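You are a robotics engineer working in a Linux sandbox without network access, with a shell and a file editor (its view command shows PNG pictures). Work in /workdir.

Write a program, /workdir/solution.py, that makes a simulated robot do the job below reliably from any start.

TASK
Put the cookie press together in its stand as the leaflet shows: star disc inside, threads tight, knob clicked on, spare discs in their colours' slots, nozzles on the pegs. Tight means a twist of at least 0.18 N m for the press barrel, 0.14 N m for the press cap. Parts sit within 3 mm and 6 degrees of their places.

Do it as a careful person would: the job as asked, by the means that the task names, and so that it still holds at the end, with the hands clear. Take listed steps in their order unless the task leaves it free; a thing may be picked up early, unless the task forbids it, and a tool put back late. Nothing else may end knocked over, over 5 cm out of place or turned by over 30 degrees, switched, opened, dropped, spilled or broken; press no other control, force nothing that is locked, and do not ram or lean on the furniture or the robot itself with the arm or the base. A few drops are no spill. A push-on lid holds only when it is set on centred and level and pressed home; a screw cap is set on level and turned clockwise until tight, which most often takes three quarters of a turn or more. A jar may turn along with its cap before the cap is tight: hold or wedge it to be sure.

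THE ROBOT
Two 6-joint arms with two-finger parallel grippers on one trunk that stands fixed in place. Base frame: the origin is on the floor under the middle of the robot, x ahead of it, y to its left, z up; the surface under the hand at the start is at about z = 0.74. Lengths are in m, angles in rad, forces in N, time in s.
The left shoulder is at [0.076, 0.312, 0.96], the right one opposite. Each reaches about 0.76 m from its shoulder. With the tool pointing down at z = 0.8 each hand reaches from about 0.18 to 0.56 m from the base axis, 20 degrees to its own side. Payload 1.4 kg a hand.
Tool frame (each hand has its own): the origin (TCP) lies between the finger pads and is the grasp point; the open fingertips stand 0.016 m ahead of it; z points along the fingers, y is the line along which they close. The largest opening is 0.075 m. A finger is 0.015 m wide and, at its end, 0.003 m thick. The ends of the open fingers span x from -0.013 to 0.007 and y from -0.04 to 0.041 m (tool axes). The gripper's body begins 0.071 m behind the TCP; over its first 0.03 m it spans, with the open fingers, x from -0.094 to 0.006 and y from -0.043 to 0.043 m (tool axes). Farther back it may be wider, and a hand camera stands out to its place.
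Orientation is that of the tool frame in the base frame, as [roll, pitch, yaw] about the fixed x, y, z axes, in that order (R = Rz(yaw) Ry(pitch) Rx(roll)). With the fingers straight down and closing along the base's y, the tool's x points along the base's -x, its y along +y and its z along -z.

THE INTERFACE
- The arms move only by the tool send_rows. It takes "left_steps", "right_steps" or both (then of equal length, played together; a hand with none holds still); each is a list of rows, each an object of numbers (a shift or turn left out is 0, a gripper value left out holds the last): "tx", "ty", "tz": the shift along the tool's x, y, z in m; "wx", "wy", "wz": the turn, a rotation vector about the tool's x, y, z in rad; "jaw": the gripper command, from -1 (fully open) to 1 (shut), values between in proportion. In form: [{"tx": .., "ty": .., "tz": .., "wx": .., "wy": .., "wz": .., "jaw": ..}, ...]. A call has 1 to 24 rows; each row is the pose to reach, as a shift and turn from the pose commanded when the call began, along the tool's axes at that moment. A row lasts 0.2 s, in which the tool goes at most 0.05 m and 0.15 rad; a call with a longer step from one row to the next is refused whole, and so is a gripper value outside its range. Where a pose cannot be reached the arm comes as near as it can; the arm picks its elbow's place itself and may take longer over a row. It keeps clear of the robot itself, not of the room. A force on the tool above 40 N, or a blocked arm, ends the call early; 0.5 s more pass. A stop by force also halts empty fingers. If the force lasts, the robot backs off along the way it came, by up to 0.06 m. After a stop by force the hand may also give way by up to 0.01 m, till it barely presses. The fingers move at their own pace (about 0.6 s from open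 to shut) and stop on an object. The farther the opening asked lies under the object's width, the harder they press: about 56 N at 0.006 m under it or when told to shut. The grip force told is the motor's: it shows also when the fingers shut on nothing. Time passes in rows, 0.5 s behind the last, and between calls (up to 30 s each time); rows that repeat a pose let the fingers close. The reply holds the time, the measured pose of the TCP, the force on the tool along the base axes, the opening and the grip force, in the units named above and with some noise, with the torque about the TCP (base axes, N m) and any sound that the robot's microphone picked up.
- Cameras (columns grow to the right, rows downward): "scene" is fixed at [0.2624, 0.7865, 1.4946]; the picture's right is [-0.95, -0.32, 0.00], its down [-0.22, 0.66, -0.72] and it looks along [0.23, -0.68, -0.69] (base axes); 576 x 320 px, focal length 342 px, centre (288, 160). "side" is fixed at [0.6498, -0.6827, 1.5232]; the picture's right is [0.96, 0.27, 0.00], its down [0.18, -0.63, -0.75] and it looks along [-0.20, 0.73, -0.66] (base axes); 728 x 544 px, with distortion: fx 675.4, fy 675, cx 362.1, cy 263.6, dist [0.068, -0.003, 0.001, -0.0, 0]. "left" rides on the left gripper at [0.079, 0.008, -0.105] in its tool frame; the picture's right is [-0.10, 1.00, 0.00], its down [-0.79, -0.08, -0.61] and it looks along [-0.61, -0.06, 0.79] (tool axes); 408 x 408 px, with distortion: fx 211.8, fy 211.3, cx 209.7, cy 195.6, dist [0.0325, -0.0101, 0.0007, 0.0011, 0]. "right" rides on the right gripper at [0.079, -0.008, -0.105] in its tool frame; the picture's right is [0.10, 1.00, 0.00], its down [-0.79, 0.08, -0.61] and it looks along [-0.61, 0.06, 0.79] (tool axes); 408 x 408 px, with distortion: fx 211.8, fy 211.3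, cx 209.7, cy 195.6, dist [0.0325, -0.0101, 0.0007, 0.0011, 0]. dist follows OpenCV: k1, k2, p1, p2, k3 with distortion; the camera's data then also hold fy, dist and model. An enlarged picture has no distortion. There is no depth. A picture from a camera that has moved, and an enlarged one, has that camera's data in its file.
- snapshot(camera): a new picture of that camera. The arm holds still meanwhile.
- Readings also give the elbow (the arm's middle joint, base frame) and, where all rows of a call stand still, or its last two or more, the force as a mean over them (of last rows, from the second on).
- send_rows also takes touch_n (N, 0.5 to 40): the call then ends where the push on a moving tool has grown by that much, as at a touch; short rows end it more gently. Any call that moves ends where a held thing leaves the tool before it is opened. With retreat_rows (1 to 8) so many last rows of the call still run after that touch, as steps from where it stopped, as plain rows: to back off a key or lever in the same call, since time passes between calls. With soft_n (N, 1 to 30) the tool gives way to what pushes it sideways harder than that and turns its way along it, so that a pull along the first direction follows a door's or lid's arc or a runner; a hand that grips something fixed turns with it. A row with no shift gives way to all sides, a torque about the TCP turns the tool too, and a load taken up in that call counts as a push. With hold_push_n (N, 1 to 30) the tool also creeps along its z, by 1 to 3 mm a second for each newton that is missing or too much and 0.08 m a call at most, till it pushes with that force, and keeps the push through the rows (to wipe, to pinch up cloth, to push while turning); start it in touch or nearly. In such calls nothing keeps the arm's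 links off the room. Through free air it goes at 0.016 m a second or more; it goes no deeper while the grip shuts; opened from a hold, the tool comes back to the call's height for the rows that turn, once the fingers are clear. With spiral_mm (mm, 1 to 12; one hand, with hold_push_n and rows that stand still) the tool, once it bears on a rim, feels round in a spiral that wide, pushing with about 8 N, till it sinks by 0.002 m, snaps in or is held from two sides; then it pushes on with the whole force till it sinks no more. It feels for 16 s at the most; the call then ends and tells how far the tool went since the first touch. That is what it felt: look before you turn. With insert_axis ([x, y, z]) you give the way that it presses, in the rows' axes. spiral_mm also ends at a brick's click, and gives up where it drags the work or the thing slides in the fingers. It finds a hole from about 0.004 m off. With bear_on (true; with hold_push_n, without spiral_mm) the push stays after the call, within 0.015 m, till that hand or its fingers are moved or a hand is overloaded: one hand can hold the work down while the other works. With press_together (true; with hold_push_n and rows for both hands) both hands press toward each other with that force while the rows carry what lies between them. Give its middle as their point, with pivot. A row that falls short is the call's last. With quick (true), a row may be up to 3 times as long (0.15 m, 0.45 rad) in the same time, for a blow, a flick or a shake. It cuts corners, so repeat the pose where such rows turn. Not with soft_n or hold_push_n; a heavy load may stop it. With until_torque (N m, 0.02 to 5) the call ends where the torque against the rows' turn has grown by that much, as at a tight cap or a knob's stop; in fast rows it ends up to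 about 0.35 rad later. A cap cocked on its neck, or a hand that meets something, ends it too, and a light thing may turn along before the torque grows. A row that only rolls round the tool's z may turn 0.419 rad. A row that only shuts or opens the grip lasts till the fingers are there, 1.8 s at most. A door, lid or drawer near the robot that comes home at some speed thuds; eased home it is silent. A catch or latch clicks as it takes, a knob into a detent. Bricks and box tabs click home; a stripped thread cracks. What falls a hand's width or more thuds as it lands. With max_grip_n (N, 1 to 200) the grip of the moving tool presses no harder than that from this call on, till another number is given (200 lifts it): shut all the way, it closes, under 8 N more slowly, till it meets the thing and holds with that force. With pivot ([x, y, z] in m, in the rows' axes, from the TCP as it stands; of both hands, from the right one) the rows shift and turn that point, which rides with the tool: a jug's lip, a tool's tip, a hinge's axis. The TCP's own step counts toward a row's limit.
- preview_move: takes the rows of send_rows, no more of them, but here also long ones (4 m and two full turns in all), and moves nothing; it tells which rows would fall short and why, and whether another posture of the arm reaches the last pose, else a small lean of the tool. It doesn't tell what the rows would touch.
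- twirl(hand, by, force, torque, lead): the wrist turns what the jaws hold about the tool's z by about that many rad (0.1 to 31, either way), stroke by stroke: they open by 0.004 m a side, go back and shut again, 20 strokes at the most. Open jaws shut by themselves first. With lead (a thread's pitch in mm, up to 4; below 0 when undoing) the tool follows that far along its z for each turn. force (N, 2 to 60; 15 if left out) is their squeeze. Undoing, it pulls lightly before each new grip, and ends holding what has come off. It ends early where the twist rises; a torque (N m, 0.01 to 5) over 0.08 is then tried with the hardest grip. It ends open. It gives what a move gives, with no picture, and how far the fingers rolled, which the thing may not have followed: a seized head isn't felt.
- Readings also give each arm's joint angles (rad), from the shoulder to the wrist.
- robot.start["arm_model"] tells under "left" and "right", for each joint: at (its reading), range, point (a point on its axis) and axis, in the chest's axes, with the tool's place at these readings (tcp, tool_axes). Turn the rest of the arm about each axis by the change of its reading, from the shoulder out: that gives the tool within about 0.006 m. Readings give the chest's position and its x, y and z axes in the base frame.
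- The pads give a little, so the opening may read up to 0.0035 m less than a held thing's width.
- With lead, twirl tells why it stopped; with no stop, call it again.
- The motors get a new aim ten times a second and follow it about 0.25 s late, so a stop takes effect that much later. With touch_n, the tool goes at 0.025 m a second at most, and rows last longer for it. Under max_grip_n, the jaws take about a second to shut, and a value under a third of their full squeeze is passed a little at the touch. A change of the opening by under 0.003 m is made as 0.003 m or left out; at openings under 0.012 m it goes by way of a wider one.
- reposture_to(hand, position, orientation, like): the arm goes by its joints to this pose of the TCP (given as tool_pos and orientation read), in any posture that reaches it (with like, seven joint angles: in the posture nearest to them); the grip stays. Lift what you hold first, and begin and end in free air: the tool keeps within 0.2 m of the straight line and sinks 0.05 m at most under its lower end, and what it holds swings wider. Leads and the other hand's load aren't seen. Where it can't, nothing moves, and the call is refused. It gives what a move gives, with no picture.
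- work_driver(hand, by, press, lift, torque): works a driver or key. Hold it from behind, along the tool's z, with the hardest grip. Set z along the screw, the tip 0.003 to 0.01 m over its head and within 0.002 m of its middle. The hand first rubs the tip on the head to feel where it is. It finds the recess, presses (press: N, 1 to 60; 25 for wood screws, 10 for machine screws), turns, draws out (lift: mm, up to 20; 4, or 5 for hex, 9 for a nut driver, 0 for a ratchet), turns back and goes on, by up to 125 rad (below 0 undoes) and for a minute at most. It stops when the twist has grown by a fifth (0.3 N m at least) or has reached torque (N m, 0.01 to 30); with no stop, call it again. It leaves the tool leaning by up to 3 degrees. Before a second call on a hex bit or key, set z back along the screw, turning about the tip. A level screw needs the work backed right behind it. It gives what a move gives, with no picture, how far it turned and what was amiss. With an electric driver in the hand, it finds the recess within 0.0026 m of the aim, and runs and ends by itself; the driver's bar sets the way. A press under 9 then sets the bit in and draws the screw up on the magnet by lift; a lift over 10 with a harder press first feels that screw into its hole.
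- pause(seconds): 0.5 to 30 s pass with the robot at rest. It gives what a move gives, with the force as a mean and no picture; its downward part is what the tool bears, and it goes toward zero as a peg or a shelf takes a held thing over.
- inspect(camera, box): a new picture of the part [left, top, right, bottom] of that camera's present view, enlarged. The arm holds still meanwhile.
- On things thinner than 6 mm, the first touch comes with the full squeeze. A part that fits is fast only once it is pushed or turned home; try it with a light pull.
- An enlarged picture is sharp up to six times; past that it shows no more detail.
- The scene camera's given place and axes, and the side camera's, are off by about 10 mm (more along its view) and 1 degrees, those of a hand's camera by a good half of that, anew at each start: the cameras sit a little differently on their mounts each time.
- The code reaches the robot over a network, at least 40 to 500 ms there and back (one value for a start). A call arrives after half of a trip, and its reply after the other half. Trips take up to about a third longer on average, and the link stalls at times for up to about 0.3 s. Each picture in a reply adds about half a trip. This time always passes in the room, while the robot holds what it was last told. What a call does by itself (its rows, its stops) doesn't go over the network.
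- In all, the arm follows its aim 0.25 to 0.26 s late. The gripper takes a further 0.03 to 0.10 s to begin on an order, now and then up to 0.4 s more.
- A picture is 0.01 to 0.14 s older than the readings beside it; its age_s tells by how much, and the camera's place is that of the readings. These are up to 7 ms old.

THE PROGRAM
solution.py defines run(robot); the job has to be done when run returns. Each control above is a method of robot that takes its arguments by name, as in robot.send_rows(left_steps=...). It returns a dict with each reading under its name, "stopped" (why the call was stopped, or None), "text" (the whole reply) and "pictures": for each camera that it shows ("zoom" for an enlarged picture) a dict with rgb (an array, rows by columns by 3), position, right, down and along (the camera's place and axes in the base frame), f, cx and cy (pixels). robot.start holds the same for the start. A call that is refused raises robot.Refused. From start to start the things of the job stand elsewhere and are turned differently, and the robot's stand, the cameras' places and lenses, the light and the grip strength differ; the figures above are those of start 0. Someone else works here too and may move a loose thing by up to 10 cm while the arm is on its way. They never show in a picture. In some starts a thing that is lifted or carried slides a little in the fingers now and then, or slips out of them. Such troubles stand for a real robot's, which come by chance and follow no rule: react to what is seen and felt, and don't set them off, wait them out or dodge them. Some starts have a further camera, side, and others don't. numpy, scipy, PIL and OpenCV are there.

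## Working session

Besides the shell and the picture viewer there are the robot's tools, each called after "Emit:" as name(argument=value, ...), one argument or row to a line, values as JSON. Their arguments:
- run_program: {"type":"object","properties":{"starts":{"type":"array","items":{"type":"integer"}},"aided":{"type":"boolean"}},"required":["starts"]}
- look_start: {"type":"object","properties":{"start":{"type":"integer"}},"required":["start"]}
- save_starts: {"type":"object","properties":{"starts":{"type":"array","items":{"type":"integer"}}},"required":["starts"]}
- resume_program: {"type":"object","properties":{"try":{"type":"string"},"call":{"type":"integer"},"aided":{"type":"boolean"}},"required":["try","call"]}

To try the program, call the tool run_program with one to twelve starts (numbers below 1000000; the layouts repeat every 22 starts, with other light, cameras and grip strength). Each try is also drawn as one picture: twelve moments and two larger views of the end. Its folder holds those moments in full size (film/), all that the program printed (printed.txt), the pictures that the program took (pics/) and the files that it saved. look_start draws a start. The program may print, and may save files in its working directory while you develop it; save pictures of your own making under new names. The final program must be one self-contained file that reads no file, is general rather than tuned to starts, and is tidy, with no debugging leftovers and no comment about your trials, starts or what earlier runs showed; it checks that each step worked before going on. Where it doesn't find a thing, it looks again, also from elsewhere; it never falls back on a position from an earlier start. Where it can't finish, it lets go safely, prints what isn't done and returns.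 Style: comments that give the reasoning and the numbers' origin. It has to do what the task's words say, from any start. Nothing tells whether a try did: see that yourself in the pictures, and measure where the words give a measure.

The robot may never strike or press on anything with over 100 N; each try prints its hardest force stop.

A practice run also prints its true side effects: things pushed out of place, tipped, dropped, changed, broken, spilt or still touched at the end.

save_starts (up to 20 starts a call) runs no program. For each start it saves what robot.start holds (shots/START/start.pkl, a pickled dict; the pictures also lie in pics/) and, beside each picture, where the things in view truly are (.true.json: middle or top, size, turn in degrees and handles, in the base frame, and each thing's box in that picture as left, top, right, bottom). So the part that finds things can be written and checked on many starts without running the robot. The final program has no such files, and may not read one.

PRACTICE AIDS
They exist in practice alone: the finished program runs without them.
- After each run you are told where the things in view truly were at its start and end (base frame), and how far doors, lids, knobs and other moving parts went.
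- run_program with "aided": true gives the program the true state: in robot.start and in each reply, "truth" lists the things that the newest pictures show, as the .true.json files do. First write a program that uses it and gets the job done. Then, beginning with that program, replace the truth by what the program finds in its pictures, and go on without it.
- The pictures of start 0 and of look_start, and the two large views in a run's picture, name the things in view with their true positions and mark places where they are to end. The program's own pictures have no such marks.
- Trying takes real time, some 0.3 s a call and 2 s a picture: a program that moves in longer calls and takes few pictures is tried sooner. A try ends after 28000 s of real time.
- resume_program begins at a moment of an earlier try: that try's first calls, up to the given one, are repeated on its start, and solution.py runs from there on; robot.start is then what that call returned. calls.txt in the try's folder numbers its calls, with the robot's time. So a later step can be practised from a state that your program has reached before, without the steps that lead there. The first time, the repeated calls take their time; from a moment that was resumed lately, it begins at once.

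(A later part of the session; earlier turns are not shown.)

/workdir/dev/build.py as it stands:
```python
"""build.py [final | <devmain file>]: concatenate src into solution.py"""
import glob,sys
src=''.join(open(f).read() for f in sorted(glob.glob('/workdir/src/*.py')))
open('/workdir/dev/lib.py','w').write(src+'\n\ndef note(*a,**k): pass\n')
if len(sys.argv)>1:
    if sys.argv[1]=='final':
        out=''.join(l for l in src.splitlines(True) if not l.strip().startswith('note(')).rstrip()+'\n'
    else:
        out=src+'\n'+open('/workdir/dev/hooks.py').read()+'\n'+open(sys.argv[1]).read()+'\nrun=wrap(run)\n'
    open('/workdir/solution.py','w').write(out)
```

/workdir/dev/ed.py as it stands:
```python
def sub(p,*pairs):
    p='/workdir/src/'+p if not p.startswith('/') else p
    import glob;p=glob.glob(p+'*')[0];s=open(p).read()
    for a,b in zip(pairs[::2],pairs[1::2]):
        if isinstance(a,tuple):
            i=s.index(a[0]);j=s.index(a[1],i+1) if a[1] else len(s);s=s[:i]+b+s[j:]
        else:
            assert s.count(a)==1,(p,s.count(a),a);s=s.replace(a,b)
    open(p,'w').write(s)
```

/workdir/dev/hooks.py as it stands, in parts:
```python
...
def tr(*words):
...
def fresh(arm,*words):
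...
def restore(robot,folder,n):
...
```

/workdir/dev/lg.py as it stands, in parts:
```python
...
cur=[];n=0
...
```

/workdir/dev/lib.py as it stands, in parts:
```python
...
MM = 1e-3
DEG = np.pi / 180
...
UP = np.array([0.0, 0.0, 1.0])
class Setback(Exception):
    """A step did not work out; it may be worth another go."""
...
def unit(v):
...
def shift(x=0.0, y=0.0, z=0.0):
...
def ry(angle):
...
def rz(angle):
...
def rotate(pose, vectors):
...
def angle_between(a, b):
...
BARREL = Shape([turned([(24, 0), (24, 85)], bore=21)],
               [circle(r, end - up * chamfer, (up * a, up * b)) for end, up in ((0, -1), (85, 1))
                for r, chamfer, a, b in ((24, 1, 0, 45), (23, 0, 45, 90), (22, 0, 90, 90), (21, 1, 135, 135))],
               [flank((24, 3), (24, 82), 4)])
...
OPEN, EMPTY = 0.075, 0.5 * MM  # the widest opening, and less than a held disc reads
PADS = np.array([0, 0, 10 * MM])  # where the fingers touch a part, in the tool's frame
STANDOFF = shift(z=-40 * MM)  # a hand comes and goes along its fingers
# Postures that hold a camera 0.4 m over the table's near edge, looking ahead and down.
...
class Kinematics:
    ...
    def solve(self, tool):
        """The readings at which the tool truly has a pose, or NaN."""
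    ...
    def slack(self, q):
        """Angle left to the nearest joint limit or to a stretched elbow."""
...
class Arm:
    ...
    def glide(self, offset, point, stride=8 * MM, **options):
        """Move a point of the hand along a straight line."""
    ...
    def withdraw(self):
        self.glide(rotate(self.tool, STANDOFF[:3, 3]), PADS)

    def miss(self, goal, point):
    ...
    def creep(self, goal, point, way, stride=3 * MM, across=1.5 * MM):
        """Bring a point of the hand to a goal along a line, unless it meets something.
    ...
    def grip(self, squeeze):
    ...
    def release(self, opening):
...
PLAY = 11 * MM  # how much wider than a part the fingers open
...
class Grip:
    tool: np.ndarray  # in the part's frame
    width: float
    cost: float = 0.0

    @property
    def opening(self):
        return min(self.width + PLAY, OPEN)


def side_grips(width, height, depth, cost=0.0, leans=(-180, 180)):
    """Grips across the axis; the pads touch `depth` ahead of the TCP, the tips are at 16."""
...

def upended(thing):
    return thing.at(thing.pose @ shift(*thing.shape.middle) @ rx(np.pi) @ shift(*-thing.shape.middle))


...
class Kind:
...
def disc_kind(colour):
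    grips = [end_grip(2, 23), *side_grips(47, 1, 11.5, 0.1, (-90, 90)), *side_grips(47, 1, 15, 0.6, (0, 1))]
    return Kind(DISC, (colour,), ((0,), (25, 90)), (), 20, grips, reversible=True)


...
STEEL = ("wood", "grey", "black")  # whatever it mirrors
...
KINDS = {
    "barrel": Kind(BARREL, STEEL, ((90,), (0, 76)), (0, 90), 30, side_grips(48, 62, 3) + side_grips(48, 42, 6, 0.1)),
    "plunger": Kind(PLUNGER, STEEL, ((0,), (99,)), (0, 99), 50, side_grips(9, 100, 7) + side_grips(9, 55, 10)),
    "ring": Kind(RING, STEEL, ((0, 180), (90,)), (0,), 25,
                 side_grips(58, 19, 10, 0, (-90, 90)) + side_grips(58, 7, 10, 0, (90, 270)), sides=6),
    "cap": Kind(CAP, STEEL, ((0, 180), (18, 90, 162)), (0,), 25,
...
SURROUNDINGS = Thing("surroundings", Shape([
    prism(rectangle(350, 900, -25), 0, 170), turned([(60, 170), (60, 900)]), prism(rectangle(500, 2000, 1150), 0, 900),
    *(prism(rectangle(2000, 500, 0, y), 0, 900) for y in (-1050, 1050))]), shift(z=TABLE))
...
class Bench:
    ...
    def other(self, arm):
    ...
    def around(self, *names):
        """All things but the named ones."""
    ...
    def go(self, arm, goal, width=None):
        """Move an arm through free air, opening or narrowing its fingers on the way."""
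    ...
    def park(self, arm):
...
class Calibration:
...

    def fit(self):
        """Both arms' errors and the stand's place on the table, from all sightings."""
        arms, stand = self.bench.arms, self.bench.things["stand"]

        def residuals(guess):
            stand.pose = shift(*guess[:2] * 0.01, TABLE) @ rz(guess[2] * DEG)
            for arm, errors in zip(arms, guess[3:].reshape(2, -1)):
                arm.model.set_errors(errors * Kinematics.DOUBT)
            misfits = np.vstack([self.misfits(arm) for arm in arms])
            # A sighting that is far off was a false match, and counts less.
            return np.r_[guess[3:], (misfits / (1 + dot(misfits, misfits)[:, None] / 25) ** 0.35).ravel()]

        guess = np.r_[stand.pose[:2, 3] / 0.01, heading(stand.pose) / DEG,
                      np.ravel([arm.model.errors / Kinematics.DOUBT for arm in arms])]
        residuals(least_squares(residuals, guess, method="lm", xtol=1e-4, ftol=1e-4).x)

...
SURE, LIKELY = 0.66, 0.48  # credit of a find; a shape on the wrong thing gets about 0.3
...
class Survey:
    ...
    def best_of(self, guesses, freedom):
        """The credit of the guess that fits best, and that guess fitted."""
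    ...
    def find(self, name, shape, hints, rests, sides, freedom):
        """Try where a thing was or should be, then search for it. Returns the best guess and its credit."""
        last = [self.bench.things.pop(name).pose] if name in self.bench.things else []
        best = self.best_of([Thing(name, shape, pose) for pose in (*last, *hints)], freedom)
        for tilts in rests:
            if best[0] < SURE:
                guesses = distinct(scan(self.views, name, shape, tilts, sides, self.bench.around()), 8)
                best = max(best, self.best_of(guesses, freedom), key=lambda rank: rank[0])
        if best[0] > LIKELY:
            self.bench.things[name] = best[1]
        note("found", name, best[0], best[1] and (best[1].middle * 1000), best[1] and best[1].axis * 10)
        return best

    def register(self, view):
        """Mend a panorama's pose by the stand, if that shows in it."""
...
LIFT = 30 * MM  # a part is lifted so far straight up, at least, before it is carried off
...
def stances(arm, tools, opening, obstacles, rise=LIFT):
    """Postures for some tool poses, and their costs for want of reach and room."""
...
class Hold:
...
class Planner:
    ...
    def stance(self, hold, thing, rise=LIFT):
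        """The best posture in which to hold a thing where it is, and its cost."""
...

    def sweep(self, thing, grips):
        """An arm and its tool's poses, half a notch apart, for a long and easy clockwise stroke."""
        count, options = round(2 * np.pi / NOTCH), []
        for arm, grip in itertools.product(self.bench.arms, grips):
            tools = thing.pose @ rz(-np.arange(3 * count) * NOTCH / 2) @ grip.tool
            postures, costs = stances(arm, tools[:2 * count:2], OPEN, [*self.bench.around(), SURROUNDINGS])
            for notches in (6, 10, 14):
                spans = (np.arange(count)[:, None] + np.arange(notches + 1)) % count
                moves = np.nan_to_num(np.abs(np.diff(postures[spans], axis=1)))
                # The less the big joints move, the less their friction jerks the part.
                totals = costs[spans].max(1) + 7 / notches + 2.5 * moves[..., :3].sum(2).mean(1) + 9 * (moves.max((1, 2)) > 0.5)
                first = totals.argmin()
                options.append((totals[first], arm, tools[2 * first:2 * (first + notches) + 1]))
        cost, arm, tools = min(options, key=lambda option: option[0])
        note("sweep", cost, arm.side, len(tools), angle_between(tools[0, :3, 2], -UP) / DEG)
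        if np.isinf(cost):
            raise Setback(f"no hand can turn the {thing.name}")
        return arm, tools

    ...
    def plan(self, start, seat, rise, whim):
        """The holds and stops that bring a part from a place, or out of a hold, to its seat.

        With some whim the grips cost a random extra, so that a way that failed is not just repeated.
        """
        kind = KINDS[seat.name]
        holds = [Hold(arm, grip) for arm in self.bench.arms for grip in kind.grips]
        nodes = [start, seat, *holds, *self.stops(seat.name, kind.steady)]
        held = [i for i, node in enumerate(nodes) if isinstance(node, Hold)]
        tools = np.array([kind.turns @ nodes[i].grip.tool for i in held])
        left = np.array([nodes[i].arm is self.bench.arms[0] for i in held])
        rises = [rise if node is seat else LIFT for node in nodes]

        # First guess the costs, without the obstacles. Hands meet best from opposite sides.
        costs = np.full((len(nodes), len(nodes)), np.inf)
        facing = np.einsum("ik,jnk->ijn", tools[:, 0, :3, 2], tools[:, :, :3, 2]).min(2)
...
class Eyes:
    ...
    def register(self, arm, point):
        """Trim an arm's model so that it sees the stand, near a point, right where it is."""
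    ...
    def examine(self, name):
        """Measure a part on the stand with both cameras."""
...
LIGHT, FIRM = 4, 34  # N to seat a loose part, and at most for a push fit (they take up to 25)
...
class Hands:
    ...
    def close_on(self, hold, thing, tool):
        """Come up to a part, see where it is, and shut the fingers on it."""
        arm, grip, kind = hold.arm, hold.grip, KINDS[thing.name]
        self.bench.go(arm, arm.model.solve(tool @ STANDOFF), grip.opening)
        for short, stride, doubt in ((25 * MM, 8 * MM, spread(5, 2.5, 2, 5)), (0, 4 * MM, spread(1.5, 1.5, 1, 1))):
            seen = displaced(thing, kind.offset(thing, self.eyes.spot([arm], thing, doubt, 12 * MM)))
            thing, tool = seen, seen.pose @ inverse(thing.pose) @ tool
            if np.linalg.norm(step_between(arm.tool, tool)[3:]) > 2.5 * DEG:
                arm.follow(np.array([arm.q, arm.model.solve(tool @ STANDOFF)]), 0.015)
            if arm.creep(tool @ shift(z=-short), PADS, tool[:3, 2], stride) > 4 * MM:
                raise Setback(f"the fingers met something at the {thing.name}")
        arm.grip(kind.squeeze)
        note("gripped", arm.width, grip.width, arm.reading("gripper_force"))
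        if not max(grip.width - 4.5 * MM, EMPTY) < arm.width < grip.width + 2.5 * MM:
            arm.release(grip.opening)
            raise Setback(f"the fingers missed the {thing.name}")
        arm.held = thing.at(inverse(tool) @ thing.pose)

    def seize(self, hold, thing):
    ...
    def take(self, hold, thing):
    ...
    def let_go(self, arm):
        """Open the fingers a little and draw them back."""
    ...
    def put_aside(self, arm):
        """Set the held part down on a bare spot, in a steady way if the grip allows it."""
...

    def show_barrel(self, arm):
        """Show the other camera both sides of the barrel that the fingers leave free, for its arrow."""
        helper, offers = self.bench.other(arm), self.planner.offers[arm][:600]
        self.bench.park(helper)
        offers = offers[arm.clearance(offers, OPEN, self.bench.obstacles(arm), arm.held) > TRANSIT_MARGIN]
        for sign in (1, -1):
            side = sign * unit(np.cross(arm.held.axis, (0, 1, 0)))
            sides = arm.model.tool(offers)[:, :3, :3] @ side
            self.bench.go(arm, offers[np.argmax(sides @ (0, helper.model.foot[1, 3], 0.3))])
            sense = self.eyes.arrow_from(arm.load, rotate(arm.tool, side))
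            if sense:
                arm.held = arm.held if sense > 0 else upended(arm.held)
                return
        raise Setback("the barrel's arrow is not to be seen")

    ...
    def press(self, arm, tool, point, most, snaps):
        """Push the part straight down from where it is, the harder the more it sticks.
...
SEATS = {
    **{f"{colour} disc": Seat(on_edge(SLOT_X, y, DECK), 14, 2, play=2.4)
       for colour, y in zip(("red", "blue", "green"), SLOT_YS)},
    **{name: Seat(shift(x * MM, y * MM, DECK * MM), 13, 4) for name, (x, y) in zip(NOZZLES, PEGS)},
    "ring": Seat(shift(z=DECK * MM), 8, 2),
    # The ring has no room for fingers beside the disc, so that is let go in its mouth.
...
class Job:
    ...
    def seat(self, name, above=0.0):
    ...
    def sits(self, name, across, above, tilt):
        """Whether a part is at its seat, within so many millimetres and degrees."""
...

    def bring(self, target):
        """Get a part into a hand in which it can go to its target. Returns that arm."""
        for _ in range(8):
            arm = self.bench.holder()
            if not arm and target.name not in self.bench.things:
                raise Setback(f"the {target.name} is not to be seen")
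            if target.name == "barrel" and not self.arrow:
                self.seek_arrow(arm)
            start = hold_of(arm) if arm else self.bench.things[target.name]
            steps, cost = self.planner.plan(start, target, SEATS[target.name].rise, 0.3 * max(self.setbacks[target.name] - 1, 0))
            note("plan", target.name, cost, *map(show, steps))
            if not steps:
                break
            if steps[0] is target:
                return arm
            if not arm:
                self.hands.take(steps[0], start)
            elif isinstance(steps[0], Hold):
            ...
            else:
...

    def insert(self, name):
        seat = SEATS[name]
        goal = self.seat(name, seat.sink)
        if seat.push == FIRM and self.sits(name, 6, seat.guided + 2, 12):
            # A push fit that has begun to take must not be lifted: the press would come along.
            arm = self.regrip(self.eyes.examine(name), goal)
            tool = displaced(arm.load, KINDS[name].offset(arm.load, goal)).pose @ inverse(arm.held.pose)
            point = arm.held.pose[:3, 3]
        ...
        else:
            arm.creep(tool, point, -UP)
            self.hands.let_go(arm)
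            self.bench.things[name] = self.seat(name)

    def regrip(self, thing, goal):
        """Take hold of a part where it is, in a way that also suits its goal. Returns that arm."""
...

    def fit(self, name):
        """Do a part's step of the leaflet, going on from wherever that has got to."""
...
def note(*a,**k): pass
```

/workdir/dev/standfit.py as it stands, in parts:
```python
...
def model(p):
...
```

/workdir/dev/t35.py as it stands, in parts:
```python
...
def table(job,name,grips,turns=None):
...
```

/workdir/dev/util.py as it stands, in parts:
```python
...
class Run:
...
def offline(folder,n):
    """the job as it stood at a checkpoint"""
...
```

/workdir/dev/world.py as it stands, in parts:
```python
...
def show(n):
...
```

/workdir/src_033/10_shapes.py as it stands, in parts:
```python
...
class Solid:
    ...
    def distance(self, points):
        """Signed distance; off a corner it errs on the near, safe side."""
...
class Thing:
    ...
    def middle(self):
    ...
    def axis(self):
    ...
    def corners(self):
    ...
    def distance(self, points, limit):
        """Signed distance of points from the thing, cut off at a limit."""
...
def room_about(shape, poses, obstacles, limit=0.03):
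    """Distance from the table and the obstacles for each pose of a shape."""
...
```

```bash
cd /workdir/dev; cat > t36.py <<'EOF'
from t35 import *
exec(open('world.py').read())
job=offline('035_start80',504);b=job.bench
del b.things['barrel']
table(job,'third nozzle',{(h,d):side_grips(25,h,d) for h in(13,4.5) for d in(11,13.5)})
t=time.time();st,c=job.planner.plan(b.things['third nozzle'],job.seat('third nozzle'),.033,0);print(c,*map(show,st),time.time()-t)
EOF
python3 t36.py; cd ..; python3 dev/lg.py 35 79 1215 1247 | cut -c1-170; python3 dev/lg.py 35 73 478 497 | cut -c1-170
```

```text
third nozzle [0.7  0.43 0.75] [ 0.95  0.02 -0.3 ] radial 11.900029319051834 axis 1.3643649284201234
  (13, 11) [ 0.35  3.04  3.04  0.25 42.68  0.02] [ 0.28  0.59  0.59  1.14 43.13 -0.14]
  (13, 13.5) [ 0.37  4.88  4.88  0.17 42.68  0.02] [ 0.3   2.42  2.42  0.4  43.13 -0.14]
  (4.5, 11) [ 0.44  5.57  5.57  0.16 42.68  0.02] [ 0.38  3.12  3.12  0.25 43.13 -0.14]
  (4.5, 13.5) [ 0.46  7.41  6.13  0.16 42.68  0.02] [ 0.4   4.95  4.95  0.18 43.13 -0.14]
2.984586522958462 L25/150 R25/15 (0.32,0.00,t0) L25/22 (0.57,0.18,t0) 1.4181203842163086
[1215 1486s]   push 9 -1.099 [-0.1 0.1 -4.7] [ 0. -0.3 0. ] [-4.3 0.8 13.7]
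[1216 1487s]   push 11 -1.015 [-0.6 0.9 -5.4] [ 0. -0.2 0.1] [-3.2 1. 15.3]
[1221 1495s] spot stand 1 0.782 66 [ 0.5 0.5 1.5 -0. -0. 0.1]
[1222 1495s] spot stand 1 0.868 133 [-1.2 2.8 1.4 -0. 0.1 0.1]
[1224 1495s] spot plunger 2 0.703 71 [-0.9 1.1 1.9 0.9 0.4 0. ]
[1224 1495s] INSERTED plunger [ 0.8 0.3 0.4 0.6 -0. -0. ] plunger [0.56, 0.117, 0.82] y29 t0 | stand [0.56, 0.117, 0.756] y-120 t0
[1225 1498s] CHECKPOINT cap
[1225 1498s] plan cap 0.278 L58/52 (0.56,0.11,t0)
[1228 1504s] spot cap 1 0.752 93 [-0.6 3.1 1.6 -0.2 -0.4 0.3]
      creep x5 15->0.4 aside max 3.0 end 0.5 held 0.0
[1233 1509s] spot cap 1 0.725 92 [ 0.1 0.1 0.1 -0.1 -0.1 0. ]
      creep x9 25->0.8 aside max 3.3 end 0.2 held 0.0
[1243 1520s] gripped 0.056 0.058 23.1
[1245 1522s] spot cap 1 0.773 91 [ 0.5 0.9 -0.2 -0.3 0. 0.1]
[1245 1522s] plan cap 0.157 (0.56,0.11,t0)
[1246 1526s]    << send_rows heard: thud | stopped in row 5 (left hand): the held thing left the tool; the commanded pose is now the measured one
[1246 1526s] SETBACK cap the left arm was stopped: stopped in row 5 (left hand): the held thing left the tool; the commanded pose is now the measured one [<FrameSummary f
[478 612s] CHECKPOINT ring
[478 612s] plan ring 0.062 L58/15 (0.51,0.10,t0)
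[481 622s] spot ring 1 0.871 117 [-0.1 2.9 0.7 0.3 -1.2 -0.2]
      creep x4 14->0.8 aside max 2.6 end 1.2 held 0.0
[485 625s] spot ring 1 0.880 116 [-0.7 -0. -0.2 -0.4 0.9 0. ]
      creep x9 26->0.0 aside max 2.9 end 0.2 held 0.0
[495 636s] gripped 0.057 0.058 21.1
[496 638s]    << send_rows stopped in row 5 (left hand): the held thing left the tool; the commanded pose is now the measured one
[496 638s] SETBACK ring the left arm was stopped: stopped in row 5 (left hand): the held thing left the tool; the commanded pose is now the measured one [<FrameSummary fi
```

```bash
cd /workdir/dev; cat > t37.py <<'EOF'
from util import *
for key,n in eval(sys.argv[1]):
    r=Run(key);L={x[0]:x for x in r.log};i,nm,k,rep=L[n];side='left' if 'left_steps' in k else 'right'
    prev=[x[3] for x in r.log if x[0]<n and side+'_tool_pos' in x[3]][-1]
    R=Rotation.from_euler('xyz',prev[side+'_orientation']).as_matrix();p=np.array(prev[side+'_tool_pos'])
    print(key,'from',p,'stop',rep[side+'_tool_pos'],'rows',*[np.round(p+R@[w['tx'],w['ty'],w['tz']],2) for w in k[side+'_steps'][:12]])
EOF
python3 t37.py "[((35,79),1246),((33,49),410),((33,51),743)]" 2>&1 | tail -4;python3 t37.py "[((33,51),410),((33,49),743)]" 2>&1 | tail -2; cd ..; grep "found cap" runs/035_start79/log.txt | head -4;  python3 dev/lg.py 35 87 1085 1145 | cut -c1-150
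```

```text
  File "/workdir/dev/t37.py", line 3, in <module>
    r=Run(key);L={x[0]:x for x in r.log};i,nm,k,rep=L[n];side='left' if 'left_steps' in k else 'right'
                                                    ~^^^
KeyError: 743
(33, 51) from [0.433 0.501 0.788] stop [0.4292, 0.355, 0.8497] rows [0.44 0.48 0.83] [0.44 0.47 0.86] [0.44 0.45 0.86] [0.43 0.44 0.85] [0.43 0.42 0.85] [0.43 0.41 0.85] [0.43 0.39 0.84] [0.43 0.38 0.84] [0.43 0.36 0.84] [0.42 0.34 0.84] [0.42 0.32 0.84] [0.42 0.3  0.84]
(33, 49) from [ 0.366 -0.102  1.055] stop [0.3499, -0.2725, 1.0558] rows [ 0.37 -0.12  1.06] [ 0.37 -0.14  1.06] [ 0.37 -0.15  1.06] [ 0.36 -0.17  1.06] [ 0.36 -0.19  1.05] [ 0.36 -0.21  1.05] [ 0.36 -0.23  1.05] [ 0.35 -0.26  1.05] [ 0.35 -0.28  1.05] [ 0.34 -0.3   1.05] [ 0.34 -0.33  1.06] [ 0.33 -0.35  1.06]
[103 148s] found cap 0.7869 [643.9 397.4 756.8] [ 3.3 -0.1 9.4]
[312 403s] found cap 0.7887 [645.3 398. 755.9] [ 3.3 -0.1 9.4]
[1284 1553s] found cap 0.5785 [746.4 327. 748.3] [ 0.1 -0.6 -10. ]
[1294 1597s] found cap 0.6842 [744.7 327.2 749.2] [ 0. -0.5 -10. ]
      creep x3 6->-0.3 aside max 1.0 end 1.0 held 0.0
[1089 1050s] gripped 0.056 0.058 22.5
[1094 1058s] spot cap 1 0.603 92 [-1. -0.1 0.5 0.3 0.2 0.8]
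[1094 1058s] plan cap 0.062 (0.48,-0.05,t0)
[1097 1065s] spot stand 1 0.805 151 [-2.8 -2.1 1.8 -0. 0.1 -0.3]
[1098 1065s] spot stand 1 0.800 91 [-1. -1.2 1. 0. -0. -0.4]
[1100 1065s] spot plunger 2 0.833 65 [ 0. 0.1 0.7 -0.4 0.4 -0. ]
[1102 1065s] spot barrel 2 0.896 324 [-0.1 0.1 0.4 -0. 0. 0. ]
[1104 1065s] spot cap 2 0.623 152 [-0.1 -0.2 0.1 0.3 0.1 0. ]
[1104 1065s] askew [ 2.3 -0.9 -50.9 -0.1 -0.4 -0. ] [0.4 0.5 0. ] cap [0.471, -0.041, 0.899] y88 t179
      creep x5 13->-0.2 aside max 1.8 end 0.6 held 0.0
[1109 1070s] spot stand 1 0.837 90 [-0.8 -1.1 0.8 0. -0. -0.4]
[1111 1070s] spot cap 2 0.614 151 [ 0.2 0.2 -0. -0. -0. -0. ]
[1111 1070s] askew [ 0.6 0.2 -37.7 -0. -0.3 -0. ] [0.4 0.5 0. ] cap [0.473, -0.042, 0.886] y88 t179
      creep x15 35->5.2 aside max 1.4 end 1.4 held 3.1
[1126 1082s]   push 0 8.668 [-0.2 0.3 8.7] [ 0.5 -0.5 0. ] [-4. -2.9 2.3]
[1127 1083s]   push 2 8.937 [-0.4 0.5 8.1] [ 0.4 -0.4 0.1] [-2.9 -2.1 4. ]
[1128 1084s]   push 4 8.769 [-1.2 1.3 7.2] [ 0.4 -0.2 0.2] [-2. -1.7 5.2]
      creep x2 6->5.0 aside max 1.8 end 1.8 held 5.6
[1132 1093s]   push 0 8.543 [1.1 0.8 8.5] [ 0.4 -0.3 -0. ] [2. 1.9 5.3]
[1133 1094s]   push 2 8.863 [0.6 1. 8.1] [ 0.4 -0.2 0. ] [0.7 0.8 6. ]
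[1134 1095s]   push 4 8.934 [-0.1 0.8 7.3] [ 0.3 -0.3 0. ] [-3.4 -0.9 6.5]
      creep x2 5->5.0 aside max 3.0 end 3.0 held 4.9
[1138 1104s]   push 0 8.383 [-0.1 0.9 8.4] [ 0.2 -0.1 0.2] [-2.4 -0.5 3. ]
[1139 1105s]   push 2 8.173 [0.2 0.2 7.4] [ 0.2 -0.1 0.1] [-0.4 -0.1 5.6]
[1140 1106s]   push 4 8.501 [-0. 0.3 6.9] [ 0.2 -0. 0.1] [0.9 0.4 8.5]
[1143 1107s] spot cap 2 0.622 141 [ 0.1 -0.1 0.7 -0.1 0.9 0. ]
[1143 1107s] SETBACK cap the cap does not go in [<FrameSummary file solution.py, line 2238 in run>, <FrameSummary file solution.py, line 2184 in fit>,
```

```bash
cd /workdir; grep -B2 "found cap" runs/035_start87/log.txt | cut -c1-150 | head -30; grep "spot cap 1\|plan cap" runs/035_start87/log.txt | cut -c1-100 | head -30; cd dev; python3 t37.py "[((35,79),1246)]"; python3 vw.py "(35,87)" 1076 1081 1094 2>&1 | tail -1
```

```text
[105 131s]   guesses [11.5]
[105 131s]   guesses [66.7 61. 32.3 31.1 27.9 25.4 23.6 23.3]
[105 131s] found cap 0.6671 [635.5 154.8 754.9] [-2.5 0.9 -9.6]
--
[608 561s] found ring 0.8362 [464.4 233.5 759.9] [ 0.1 -0.1 10. ]
[608 561s]   guesses [67.3 14.5]
[608 561s] found cap 0.6733 [635.9 155. 754.7] [-2.5 0.9 -9.6]
--
[1290 1224s]   guesses [46.8 27.7]
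[1290 1224s]   guesses [77.8 51.8 30.5 28.7 26.8 24.6 24.2 21.9]
[1290 1224s] found cap 0.7779 [318.4 47.2 747.8] [ 0.1 0. -10. ]
--
[1659 1594s] found ring 0.738 [476.6 -45.3 767. ] [-0.1 0. 10. ]
[1659 1594s]   guesses [71.9 71.9]
[1659 1594s] found cap 0.7189 [476.1 -45.6 843.5] [ 0.1 -0. 10. ]
[1054 1013s] plan cap 1.5006 L58/-135 R58/30 (0.48,-0.05,t0)
[1057 1019s] spot cap 1 0.6012 107 [-1.3 -0.2 1.2 0.4 0.4 -0.5]
[1061 1021s] spot cap 1 0.6022 107 [ 0. -0.4 0. -0.2 0.1 0.1]
[1072 1031s] spot cap 1 0.6607 102 [-1.1 0.9 0. -0.3 1. 0.2]
[1072 1031s] plan cap 1.3766 R58/30 (0.48,-0.05,t0)
[1074 1036s] spot cap 1 0.697 103 [ 1.1 -1.8 0.7 -4.7 0.5 -1.3]
[1076 1040s] spot cap 1 0.6491 93 [ 0.8 -1.7 -3. 0. 0. 1.1]
[1080 1042s] spot cap 1 0.6064 93 [ 0.3 -0. 0.1 -0. 0. 0.1]
[1094 1058s] spot cap 1 0.603 92 [-1. -0.1 0.5 0.3 0.2 0.8]
[1094 1058s] plan cap 0.062 (0.48,-0.05,t0)
[1183 1134s] plan cap 0.0624 (0.48,-0.05,t0)
[1291 1237s] plan cap 1.5203 L58/-172 R58/-7 (0.48,-0.05,t0)
[1293 1240s] spot cap 1 0.9196 94 [-1.1 -0.2 0.3 -0.1 0.3 0. ]
[1298 1244s] spot cap 1 0.9104 94 [ 1. 1.3 0.3 -0. 0.2 0. ]
[1310 1254s] spot cap 1 0.9036 93 [-0.8 -0.6 0.1 -0.6 0.3 0. ]
[1310 1254s] plan cap 1.3959 R58/-15 (0.48,-0.05,t0)
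[1312 1259s] spot cap 1 0.8949 93 [-1. 0.1 0.1 -3. -0.3 1.6]
[1314 1264s] spot cap 1 0.8851 94 [-1.9 4.8 -0.8 0.4 0. -0.9]
[1319 1267s] spot cap 1 0.8408 98 [ 0.4 -0.5 -0.2 0.1 0. -0.2]
[1333 1283s] spot cap 1 0.8198 103 [-0.4 -1. -0.5 -0.6 0. -0.9]
[1333 1283s] plan cap 0.0819 (0.48,-0.05,t0)
[1376 1328s] spot cap 1 0.7577 93 [-2.3 2.3 3.4 -0.1 -0.1 -0. ]
[1398 1352s] spot cap 1 0.7352 88 [-1.8 1. 2.7 -0. -0.2 -0. ]
[1418 1374s] spot cap 1 0.7417 88 [-1.4 0.7 2.1 -0.2 -0.1 -0. ]
[1438 1396s] spot cap 1 0.7967 90 [-1.1 0.8 1.5 -0.2 -0.2 -0. ]
[1458 1418s] spot cap 1 0.7666 88 [-0.9 1.3 0.6 -0.1 -0.3 -0. ]
[1480 1442s] spot cap 1 0.7345 90 [-0.7 0.8 -0.4 -0.2 -0. -0. ]
[1502 1465s] spot cap 1 0.7791 89 [-0.9 1. -1.4 -0.3 -0.1 -0. ]
[1524 1489s] spot cap 1 0.7423 90 [-0.8 0.9 -2.1 -0.3 -0.3 -0. ]
[1541 1506s] spot cap 1 0.7522 90 [-0.6 0.4 -2.4 -0.4 -0.1 -0. ]
(35, 79) from [0.633 0.403 0.782] stop [0.6553, 0.3487, 0.9032] rows [0.64 0.4  0.82] [0.65 0.41 0.87] [0.66 0.39 0.9 ] [0.66 0.35 0.9 ] [0.65 0.31 0.9 ] [0.64 0.26 0.9 ] [0.62 0.22 0.9 ] [0.6  0.18 0.9 ] [0.58 0.15 0.9 ] [0.56 0.13 0.9 ] [0.56 0.12 0.9 ] [0.55 0.12 0.9 ]
KeyError: 1081
```

```bash
cd /workdir/dev; python3 vw.py "(35,87)" 1057r 1061 1072r 1293r 1298 1376r 2>&1 | tail -1
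```

```text
(no output)
```

View /workdir/dev/m.png

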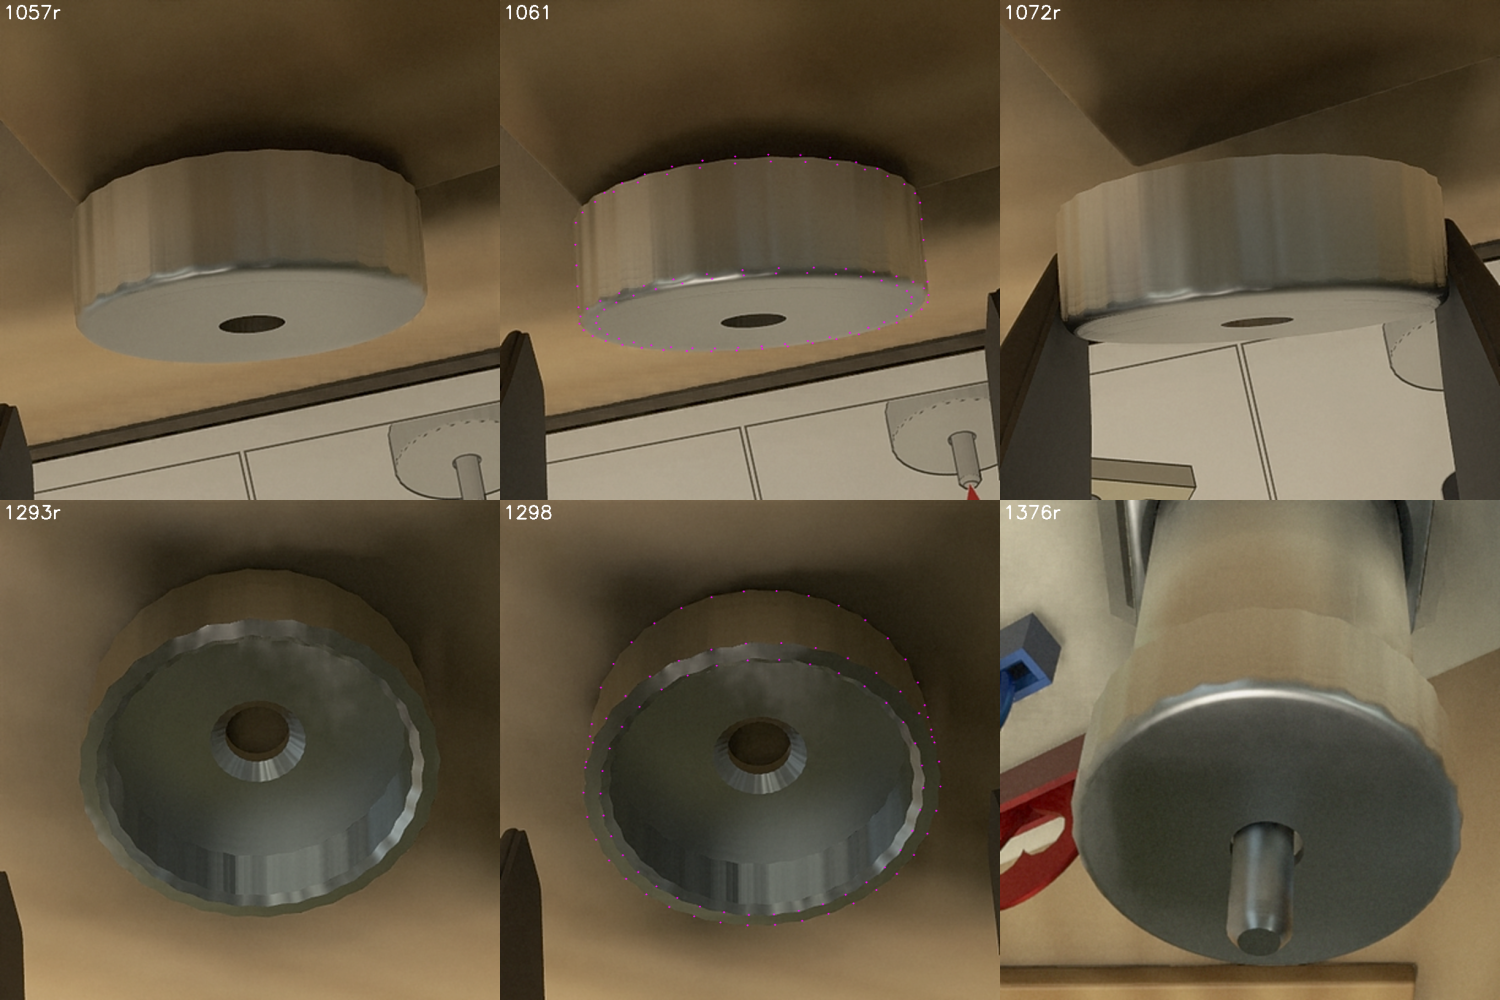

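```bash
cd /workdir/dev; python3 lg.py 35 80 893 907 | cut -c1-140 | head -8; grep "found star" ../runs/035_start80/log.txt ../runs/035_start74/log.txt | tail -9 | cut -c1-150 | sed -n '1p;2p;8p;9p'; python3 vw.py "(35,80)" 851r 852r 896r 2>&1 | tail -1
```

```text
[893 1047s] CHECKPOINT star disc
[893 1047s] plan star disc 2.126 L47/0 (0.48,0.18,t0)
[895 1051s] spot star disc 1 0.68 66 [-1.2 -0.5 -0. 0. -0.8 -0.2]
      creep x5 15->-0.6 aside max 2.0 end 0.2 held 0.0
[900 1054s] spot star disc 1 0.683 66 [ 0.8 1.4 -0. -0.1 0.1 -0. ]
      creep x7 24->9.7 aside max 1.8 end 0.1 held 3.6
[906 1060s] SETBACK star disc the fingers met something at the star disc [<FrameSummary file solution.py, line 2131 in bring>, <FrameSummary
../runs/035_start80/log.txt:[1101 1275s] found star disc 0.774 [484.2 178. 774.9] [-0.9 -0.3 10. ]
../runs/035_start80/log.txt:[1154 1340s] found star disc 0.7704 [485.4 178.2 773.6] [-1. 0. 9.9]
../runs/035_start74/log.txt:[784 895s] found star disc 0.728 [557.6 60.9 768.2] [-1.6 -2.2 9.6]
../runs/035_start74/log.txt:[821 929s] found star disc 0.7275 [558. 61.3 768. ] [-1.5 -2.2 9.6]
KeyError: 896
```

View /workdir/dev/m.png

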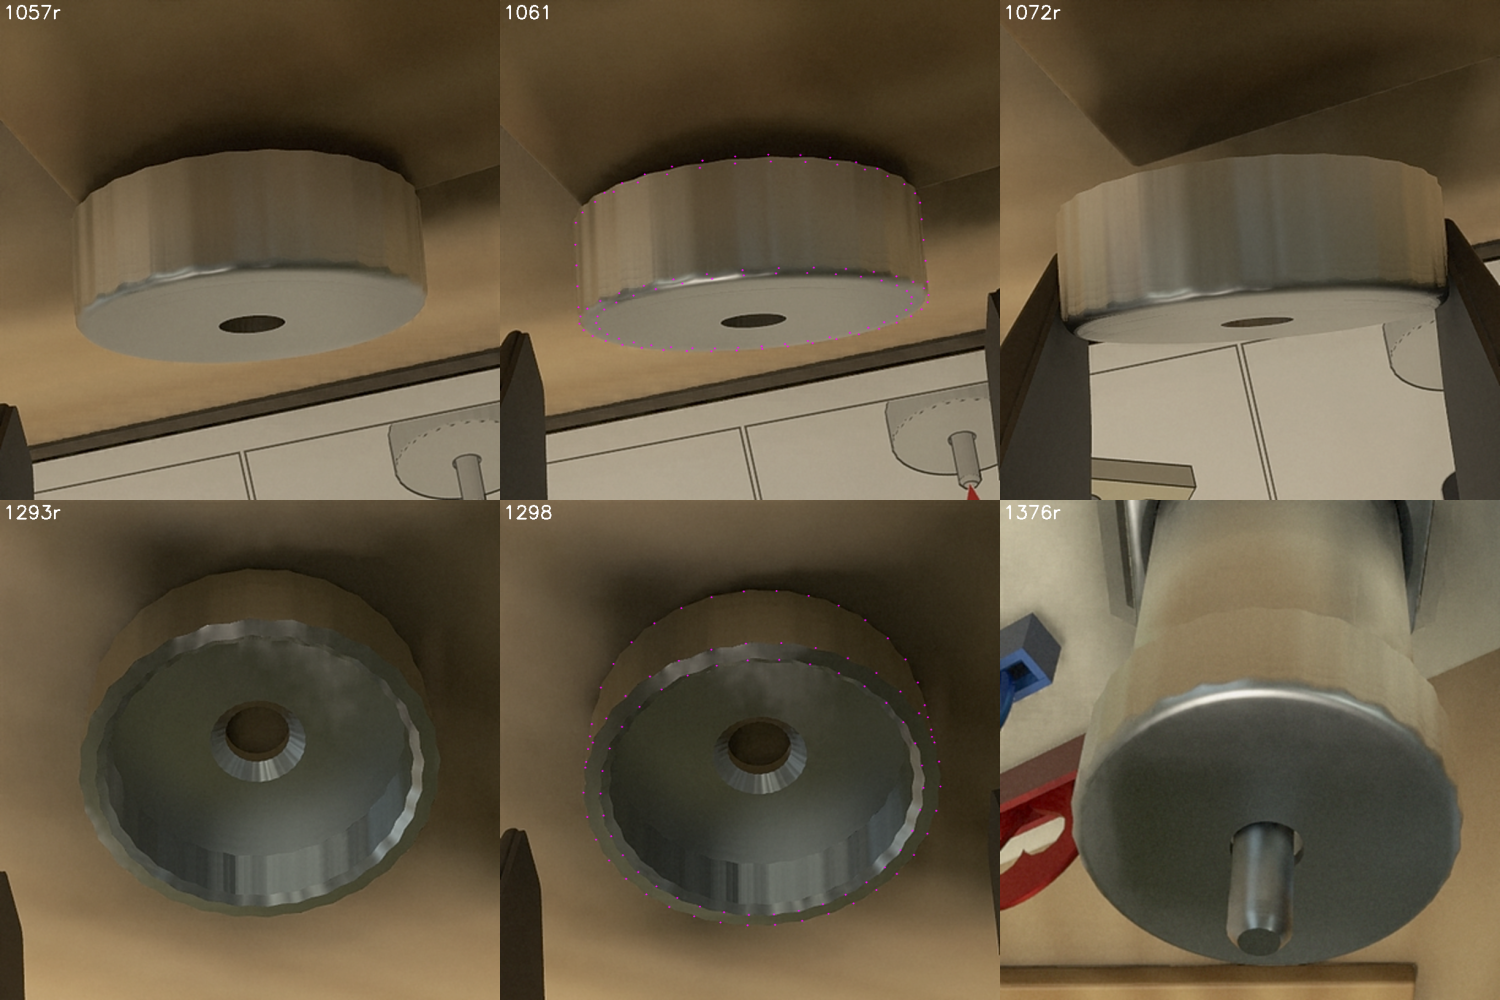

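```bash
cd /workdir/dev; rm -f m.png; python3 vw.py "(35,80)" 851r 852r 900 2>&1 | tail -1
```

```text
(no output)
```

View /workdir/dev/m.png

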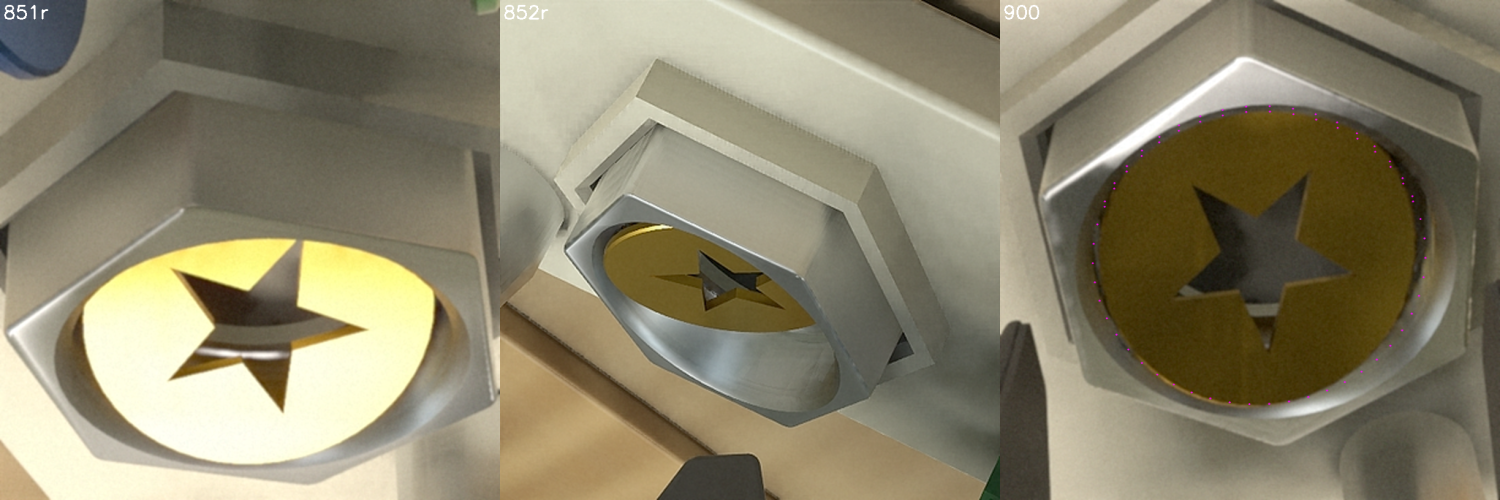

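```bash
cd /workdir/dev; sed -n '/^def room_about/,/^$/p' ../src/10_shapes.py; cat > e3.py <<'EOF'
from ed import sub
sub('30','''PADS = np.array([0, 0, 10 * MM])  # where the fingers touch a part, in the tool's frame
''','''PADS, TIPS = 10 * MM * UP, 16 * MM * UP  # where the fingers touch a part, and end, in the tool's frame
''','''        self.glide(rotate(self.tool, STANDOFF[:3, 3]), PADS)
''','''        """Draw the hand back along its fingers, as far as the arm reaches that way."""
        ways = np.outer((1, 0.75, 0.5, 0.25), rotate(self.tool, STANDOFF[:3, 3]))
        self.glide(ways[np.argmax(self.model.slack(self.model.solve(shift(*ways.T) @ self.tool)) > -0.05)], PADS)
''')
sub('35','''    cost: float = 0.0

''','''    cost: float = 0.0
    bears: bool = False  # the fingertips are set on what the part lies on

''','''def upended(thing):''','''def flat_grip(lean):
    """A grip on the rim of a disc that lies flat, with the fingertips' lowest corners."""
    return Grip(ry(np.pi - lean * DEG) @ shift(*-TIPS) @ shift(-6 * MM * np.sign(lean)), 47 * MM, 1.0, True)


def upended(thing):''',
'''*side_grips(47, 1, 15, 0.6, (0, 1))]''','''*map(flat_grip, np.arange(-45, 46, 7.5))]''',
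'''    "barrel": Kind(BARREL, STEEL, ((90,), (0, 76)), (0, 90), 30, side_grips(48, 62, 3) + side_grips(48, 42, 6, 0.1)),
''','''    "barrel": Kind(BARREL, STEEL, ((90,), (0, 76)), (0, 90), 30,
                   side_grips(48, 62, 3) + side_grips(48, 42, 6, 0.1) + side_grips(48, 42, 11.5, 0.6)),
''')
sub('50','''        if best[0] > LIKELY:
            self.bench.things[name] = best[1]
''','''        if name in ("ring", "cap", "knob") and best[1]:  # these look much alike either way up
            best = max(best, self.best_of([upended(best[1])], freedom), key=lambda rank: rank[0])
        if best[0] > LIKELY:
            self.bench.things[name] = best[1]
''')
sub('60','''    def sweep(self, thing, grips):''','''    def holds(self, name):
        return [Hold(arm, grip) for arm in self.bench.arms for grip in KINDS[name].grips]

    def best_hold(self, *places):
        """The hold that best suits a part at all these places."""
        return min(self.holds(places[0].name),
                   key=lambda hold: hold.grip.cost + sum(self.stance(hold, place)[1] for place in places))

    def touch(self, name, point):
        """An arm and its tool's pose for setting the shut fingertips on a point of a part."""
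        turns, leans = rz(np.arange(0, 360, 15) * DEG), ry(np.pi - np.arange(0, 70, 7.5) * DEG)
        tools = (shift(*point) @ turns[:, None, None] @ leans[:, None] @ turns[::2] @ shift(*-TIPS)).reshape(-1, 4, 4)
        costs = {arm: stances(arm, tools, 0, [*self.bench.around(name), SURROUNDINGS])[1] for arm in self.bench.arms}
        arm = min(costs, key=lambda arm: costs[arm].min())
        note("touch", arm.side, costs[arm].min(), angle_between(tools[costs[arm].argmin(), :3, 2], -UP) / DEG)
        if np.isinf(costs[arm].min()):
            raise Setback(f"no hand can get at the {name}")
        return arm, tools[costs[arm].argmin()]

    def sweep(self, thing, grips):''',
'''        holds = [Hold(arm, grip) for arm in self.bench.arms for grip in kind.grips]
        nodes = [start, seat, *holds, *self''','''        nodes = [start, seat, *self.holds(seat.name), *self''')
sub('70','''        arm.grip(kind.squeeze)
        note("gripped"''','''        if grip.bears:
            arm.creep(shift(z=-7 * MM) @ tool, PADS, -UP)
        arm.grip(kind.squeeze)
        note("gripped"''',
'''    def show_barrel(self, arm):''','''    def set_tips_on(self, thing, point):
        """Lower the shut fingertips onto a point of a part. Returns that arm and its tool's goal."""
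        arm, tool = self.planner.touch(thing.name, point)
        self.bench.park(self.bench.other(arm))
        self.bench.go(arm, arm.model.solve(shift(z=LIFT) @ tool), 0.0)
        self.eyes.register(arm, point)
        arm.creep(shift(z=5 * MM) @ tool, TIPS, -UP, 8 * MM)
        arm.creep(shift(z=-20 * MM) @ tool, TIPS, -UP)
        return arm, tool

    def free_star(self, star, seat):
        """Press down the star disc's edge where it has caught on the ring's mouth."""
        high_side = unit((star.middle - seat.middle) * (1, 1, 0) - 8 * MM * star.axis * star.axis[2] * (1, 1, 0))
        arm, tool = self.set_tips_on(star, seat.middle + 12 * MM * high_side + 12 * MM * UP)
        self.press(arm, shift(z=-10 * MM) @ tool, TIPS, 20, False)
        arm.glide(LIFT * UP, TIPS)

    def rake(self, thing):
        """Drag a part under the fingertips, toward the robot and into the open."""
        ways = rz(np.arange(0, 360, 15) * DEG)[:, None, :3, 0] * np.arange(0.01, 0.085, 0.01)[:, None]
        places = thing.middle + ways.reshape(-1, 3)
        others = [other for other in self.bench.around(thing.name)
                  if other.corners[:, 2].max() > thing.corners[:, 2].min() + 5 * MM]
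        free = room_about(thing.shape, shift(*(places - thing.middle + 6 * MM * UP).T) @ thing.pose, others) > 0
        room = np.min([other.distance(places + 0.02 * UP, 0.06).clip(0, 0.06) for other in others], axis=0)
        reach = np.min([np.linalg.norm(places - arm.model.foot[:3, 3], axis=1) for arm in self.bench.arms], axis=0)
        merits = free.reshape(ways.shape[:2]).cumprod(1).ravel() + 2 * room - np.abs(reach - 0.4)
        way = places[merits.argmax()] - thing.middle
        note("rake", thing.name, way / MM)
        arm, _ = self.set_tips_on(thing, np.r_[thing.middle[:2], thing.corners[:, 2].max()])
        arm.glide(way, TIPS, 4 * MM)
        arm.glide(LIFT * UP, TIPS)

    def show_barrel(self, arm):''')
sub('80','''            if not steps:
                break
''','''            if not steps and (arm or not self.make_way(start, target)):
                break
            if not steps:
                continue
''','''    def bring(self, target):''','''    def make_way(self, thing, target):
        """Move the loose part that keeps the hands from another. Else drag that one, and return False."""
        things = self.bench.things
        loose = [things[name] for name in KINDS if name in {*things} - {thing.name, *self.done} and KINDS[name].steady]
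        for blocker in loose:
            if np.linalg.norm(blocker.middle - thing.middle) < 0.22:  # the length of a hand
                del things[blocker.name]
                steps, _ = self.planner.plan(thing, target, SEATS[thing.name].rise, 0)
                things[blocker.name] = blocker
                if steps:
                    hold = self.planner.best_hold(blocker)
                    note("blocker", blocker.name, show(hold))
                    self.hands.take(hold, blocker)
                    self.hands.put_aside(hold.arm)
                    return True
        self.hands.rake(thing)
        return False

    def bring(self, target):''',
'''        else:
            arm.creep(tool, point, -UP)
            self.hands.let_go(arm)
            self.bench''','''        else:
            arm.release(arm.width + PLAY)
            arm.withdraw()
            self.bench''',
'''            arm = self.regrip(self.eyes.examine(name), goal)
''','''            hold = self.planner.best_hold(self.eyes.examine(name), goal)
            self.hands.seize(hold, self.bench.things[name])
            arm = hold.arm
''',
('    def regrip(self','    def fit(self'),'',
'''        goal = self.seat(name, seat.sink)
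        if seat.push == FIRM and''','''        goal = self.seat(name, seat.sink)
        if name == "star disc" and self.sits(name, 7, 16, 35):
            return self.hands.free_star(self.bench.things[name], self.seat(name))
        if seat.push == FIRM and''')
EOF
python3 e3.py; cat > m_res.py <<'EOF'
def run(robot):
    job=restore(robot,FOLDER,CALL);name='star disc'
    for k in range(2):
        job.hands.free_star(job.bench.things[name],job.seat(name));print(fresh(job.bench.arms[0],name,'stand'),fresh(job.bench.arms[1],name))
        if 't0' in tr(name) or 't180' in tr(name): break
FOLDER,CALL='035_start80',893
EOF
cd ..; python3 dev/build.py dev/m_res.py
```

```text
def room_about(shape, poses, obstacles, limit=0.03):
    """Distance from the table and the obstacles for each pose of a shape."""
    room = (carry(poses, shape.corners)[..., 2].min(1) - TABLE).clip(None, limit)
    middles = carry(poses, shape.middle)
    for thing in obstacles:
        close = thing.distance(middles, shape.radius + limit) < shape.radius + limit
        if close.any():
            points = carry(poses[close], shape.skin)
            distances = thing.distance(points.reshape(-1, 3), limit).reshape(len(points), -1)
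            room[close] = np.minimum(room[close], distances.min(1))
    return room
```

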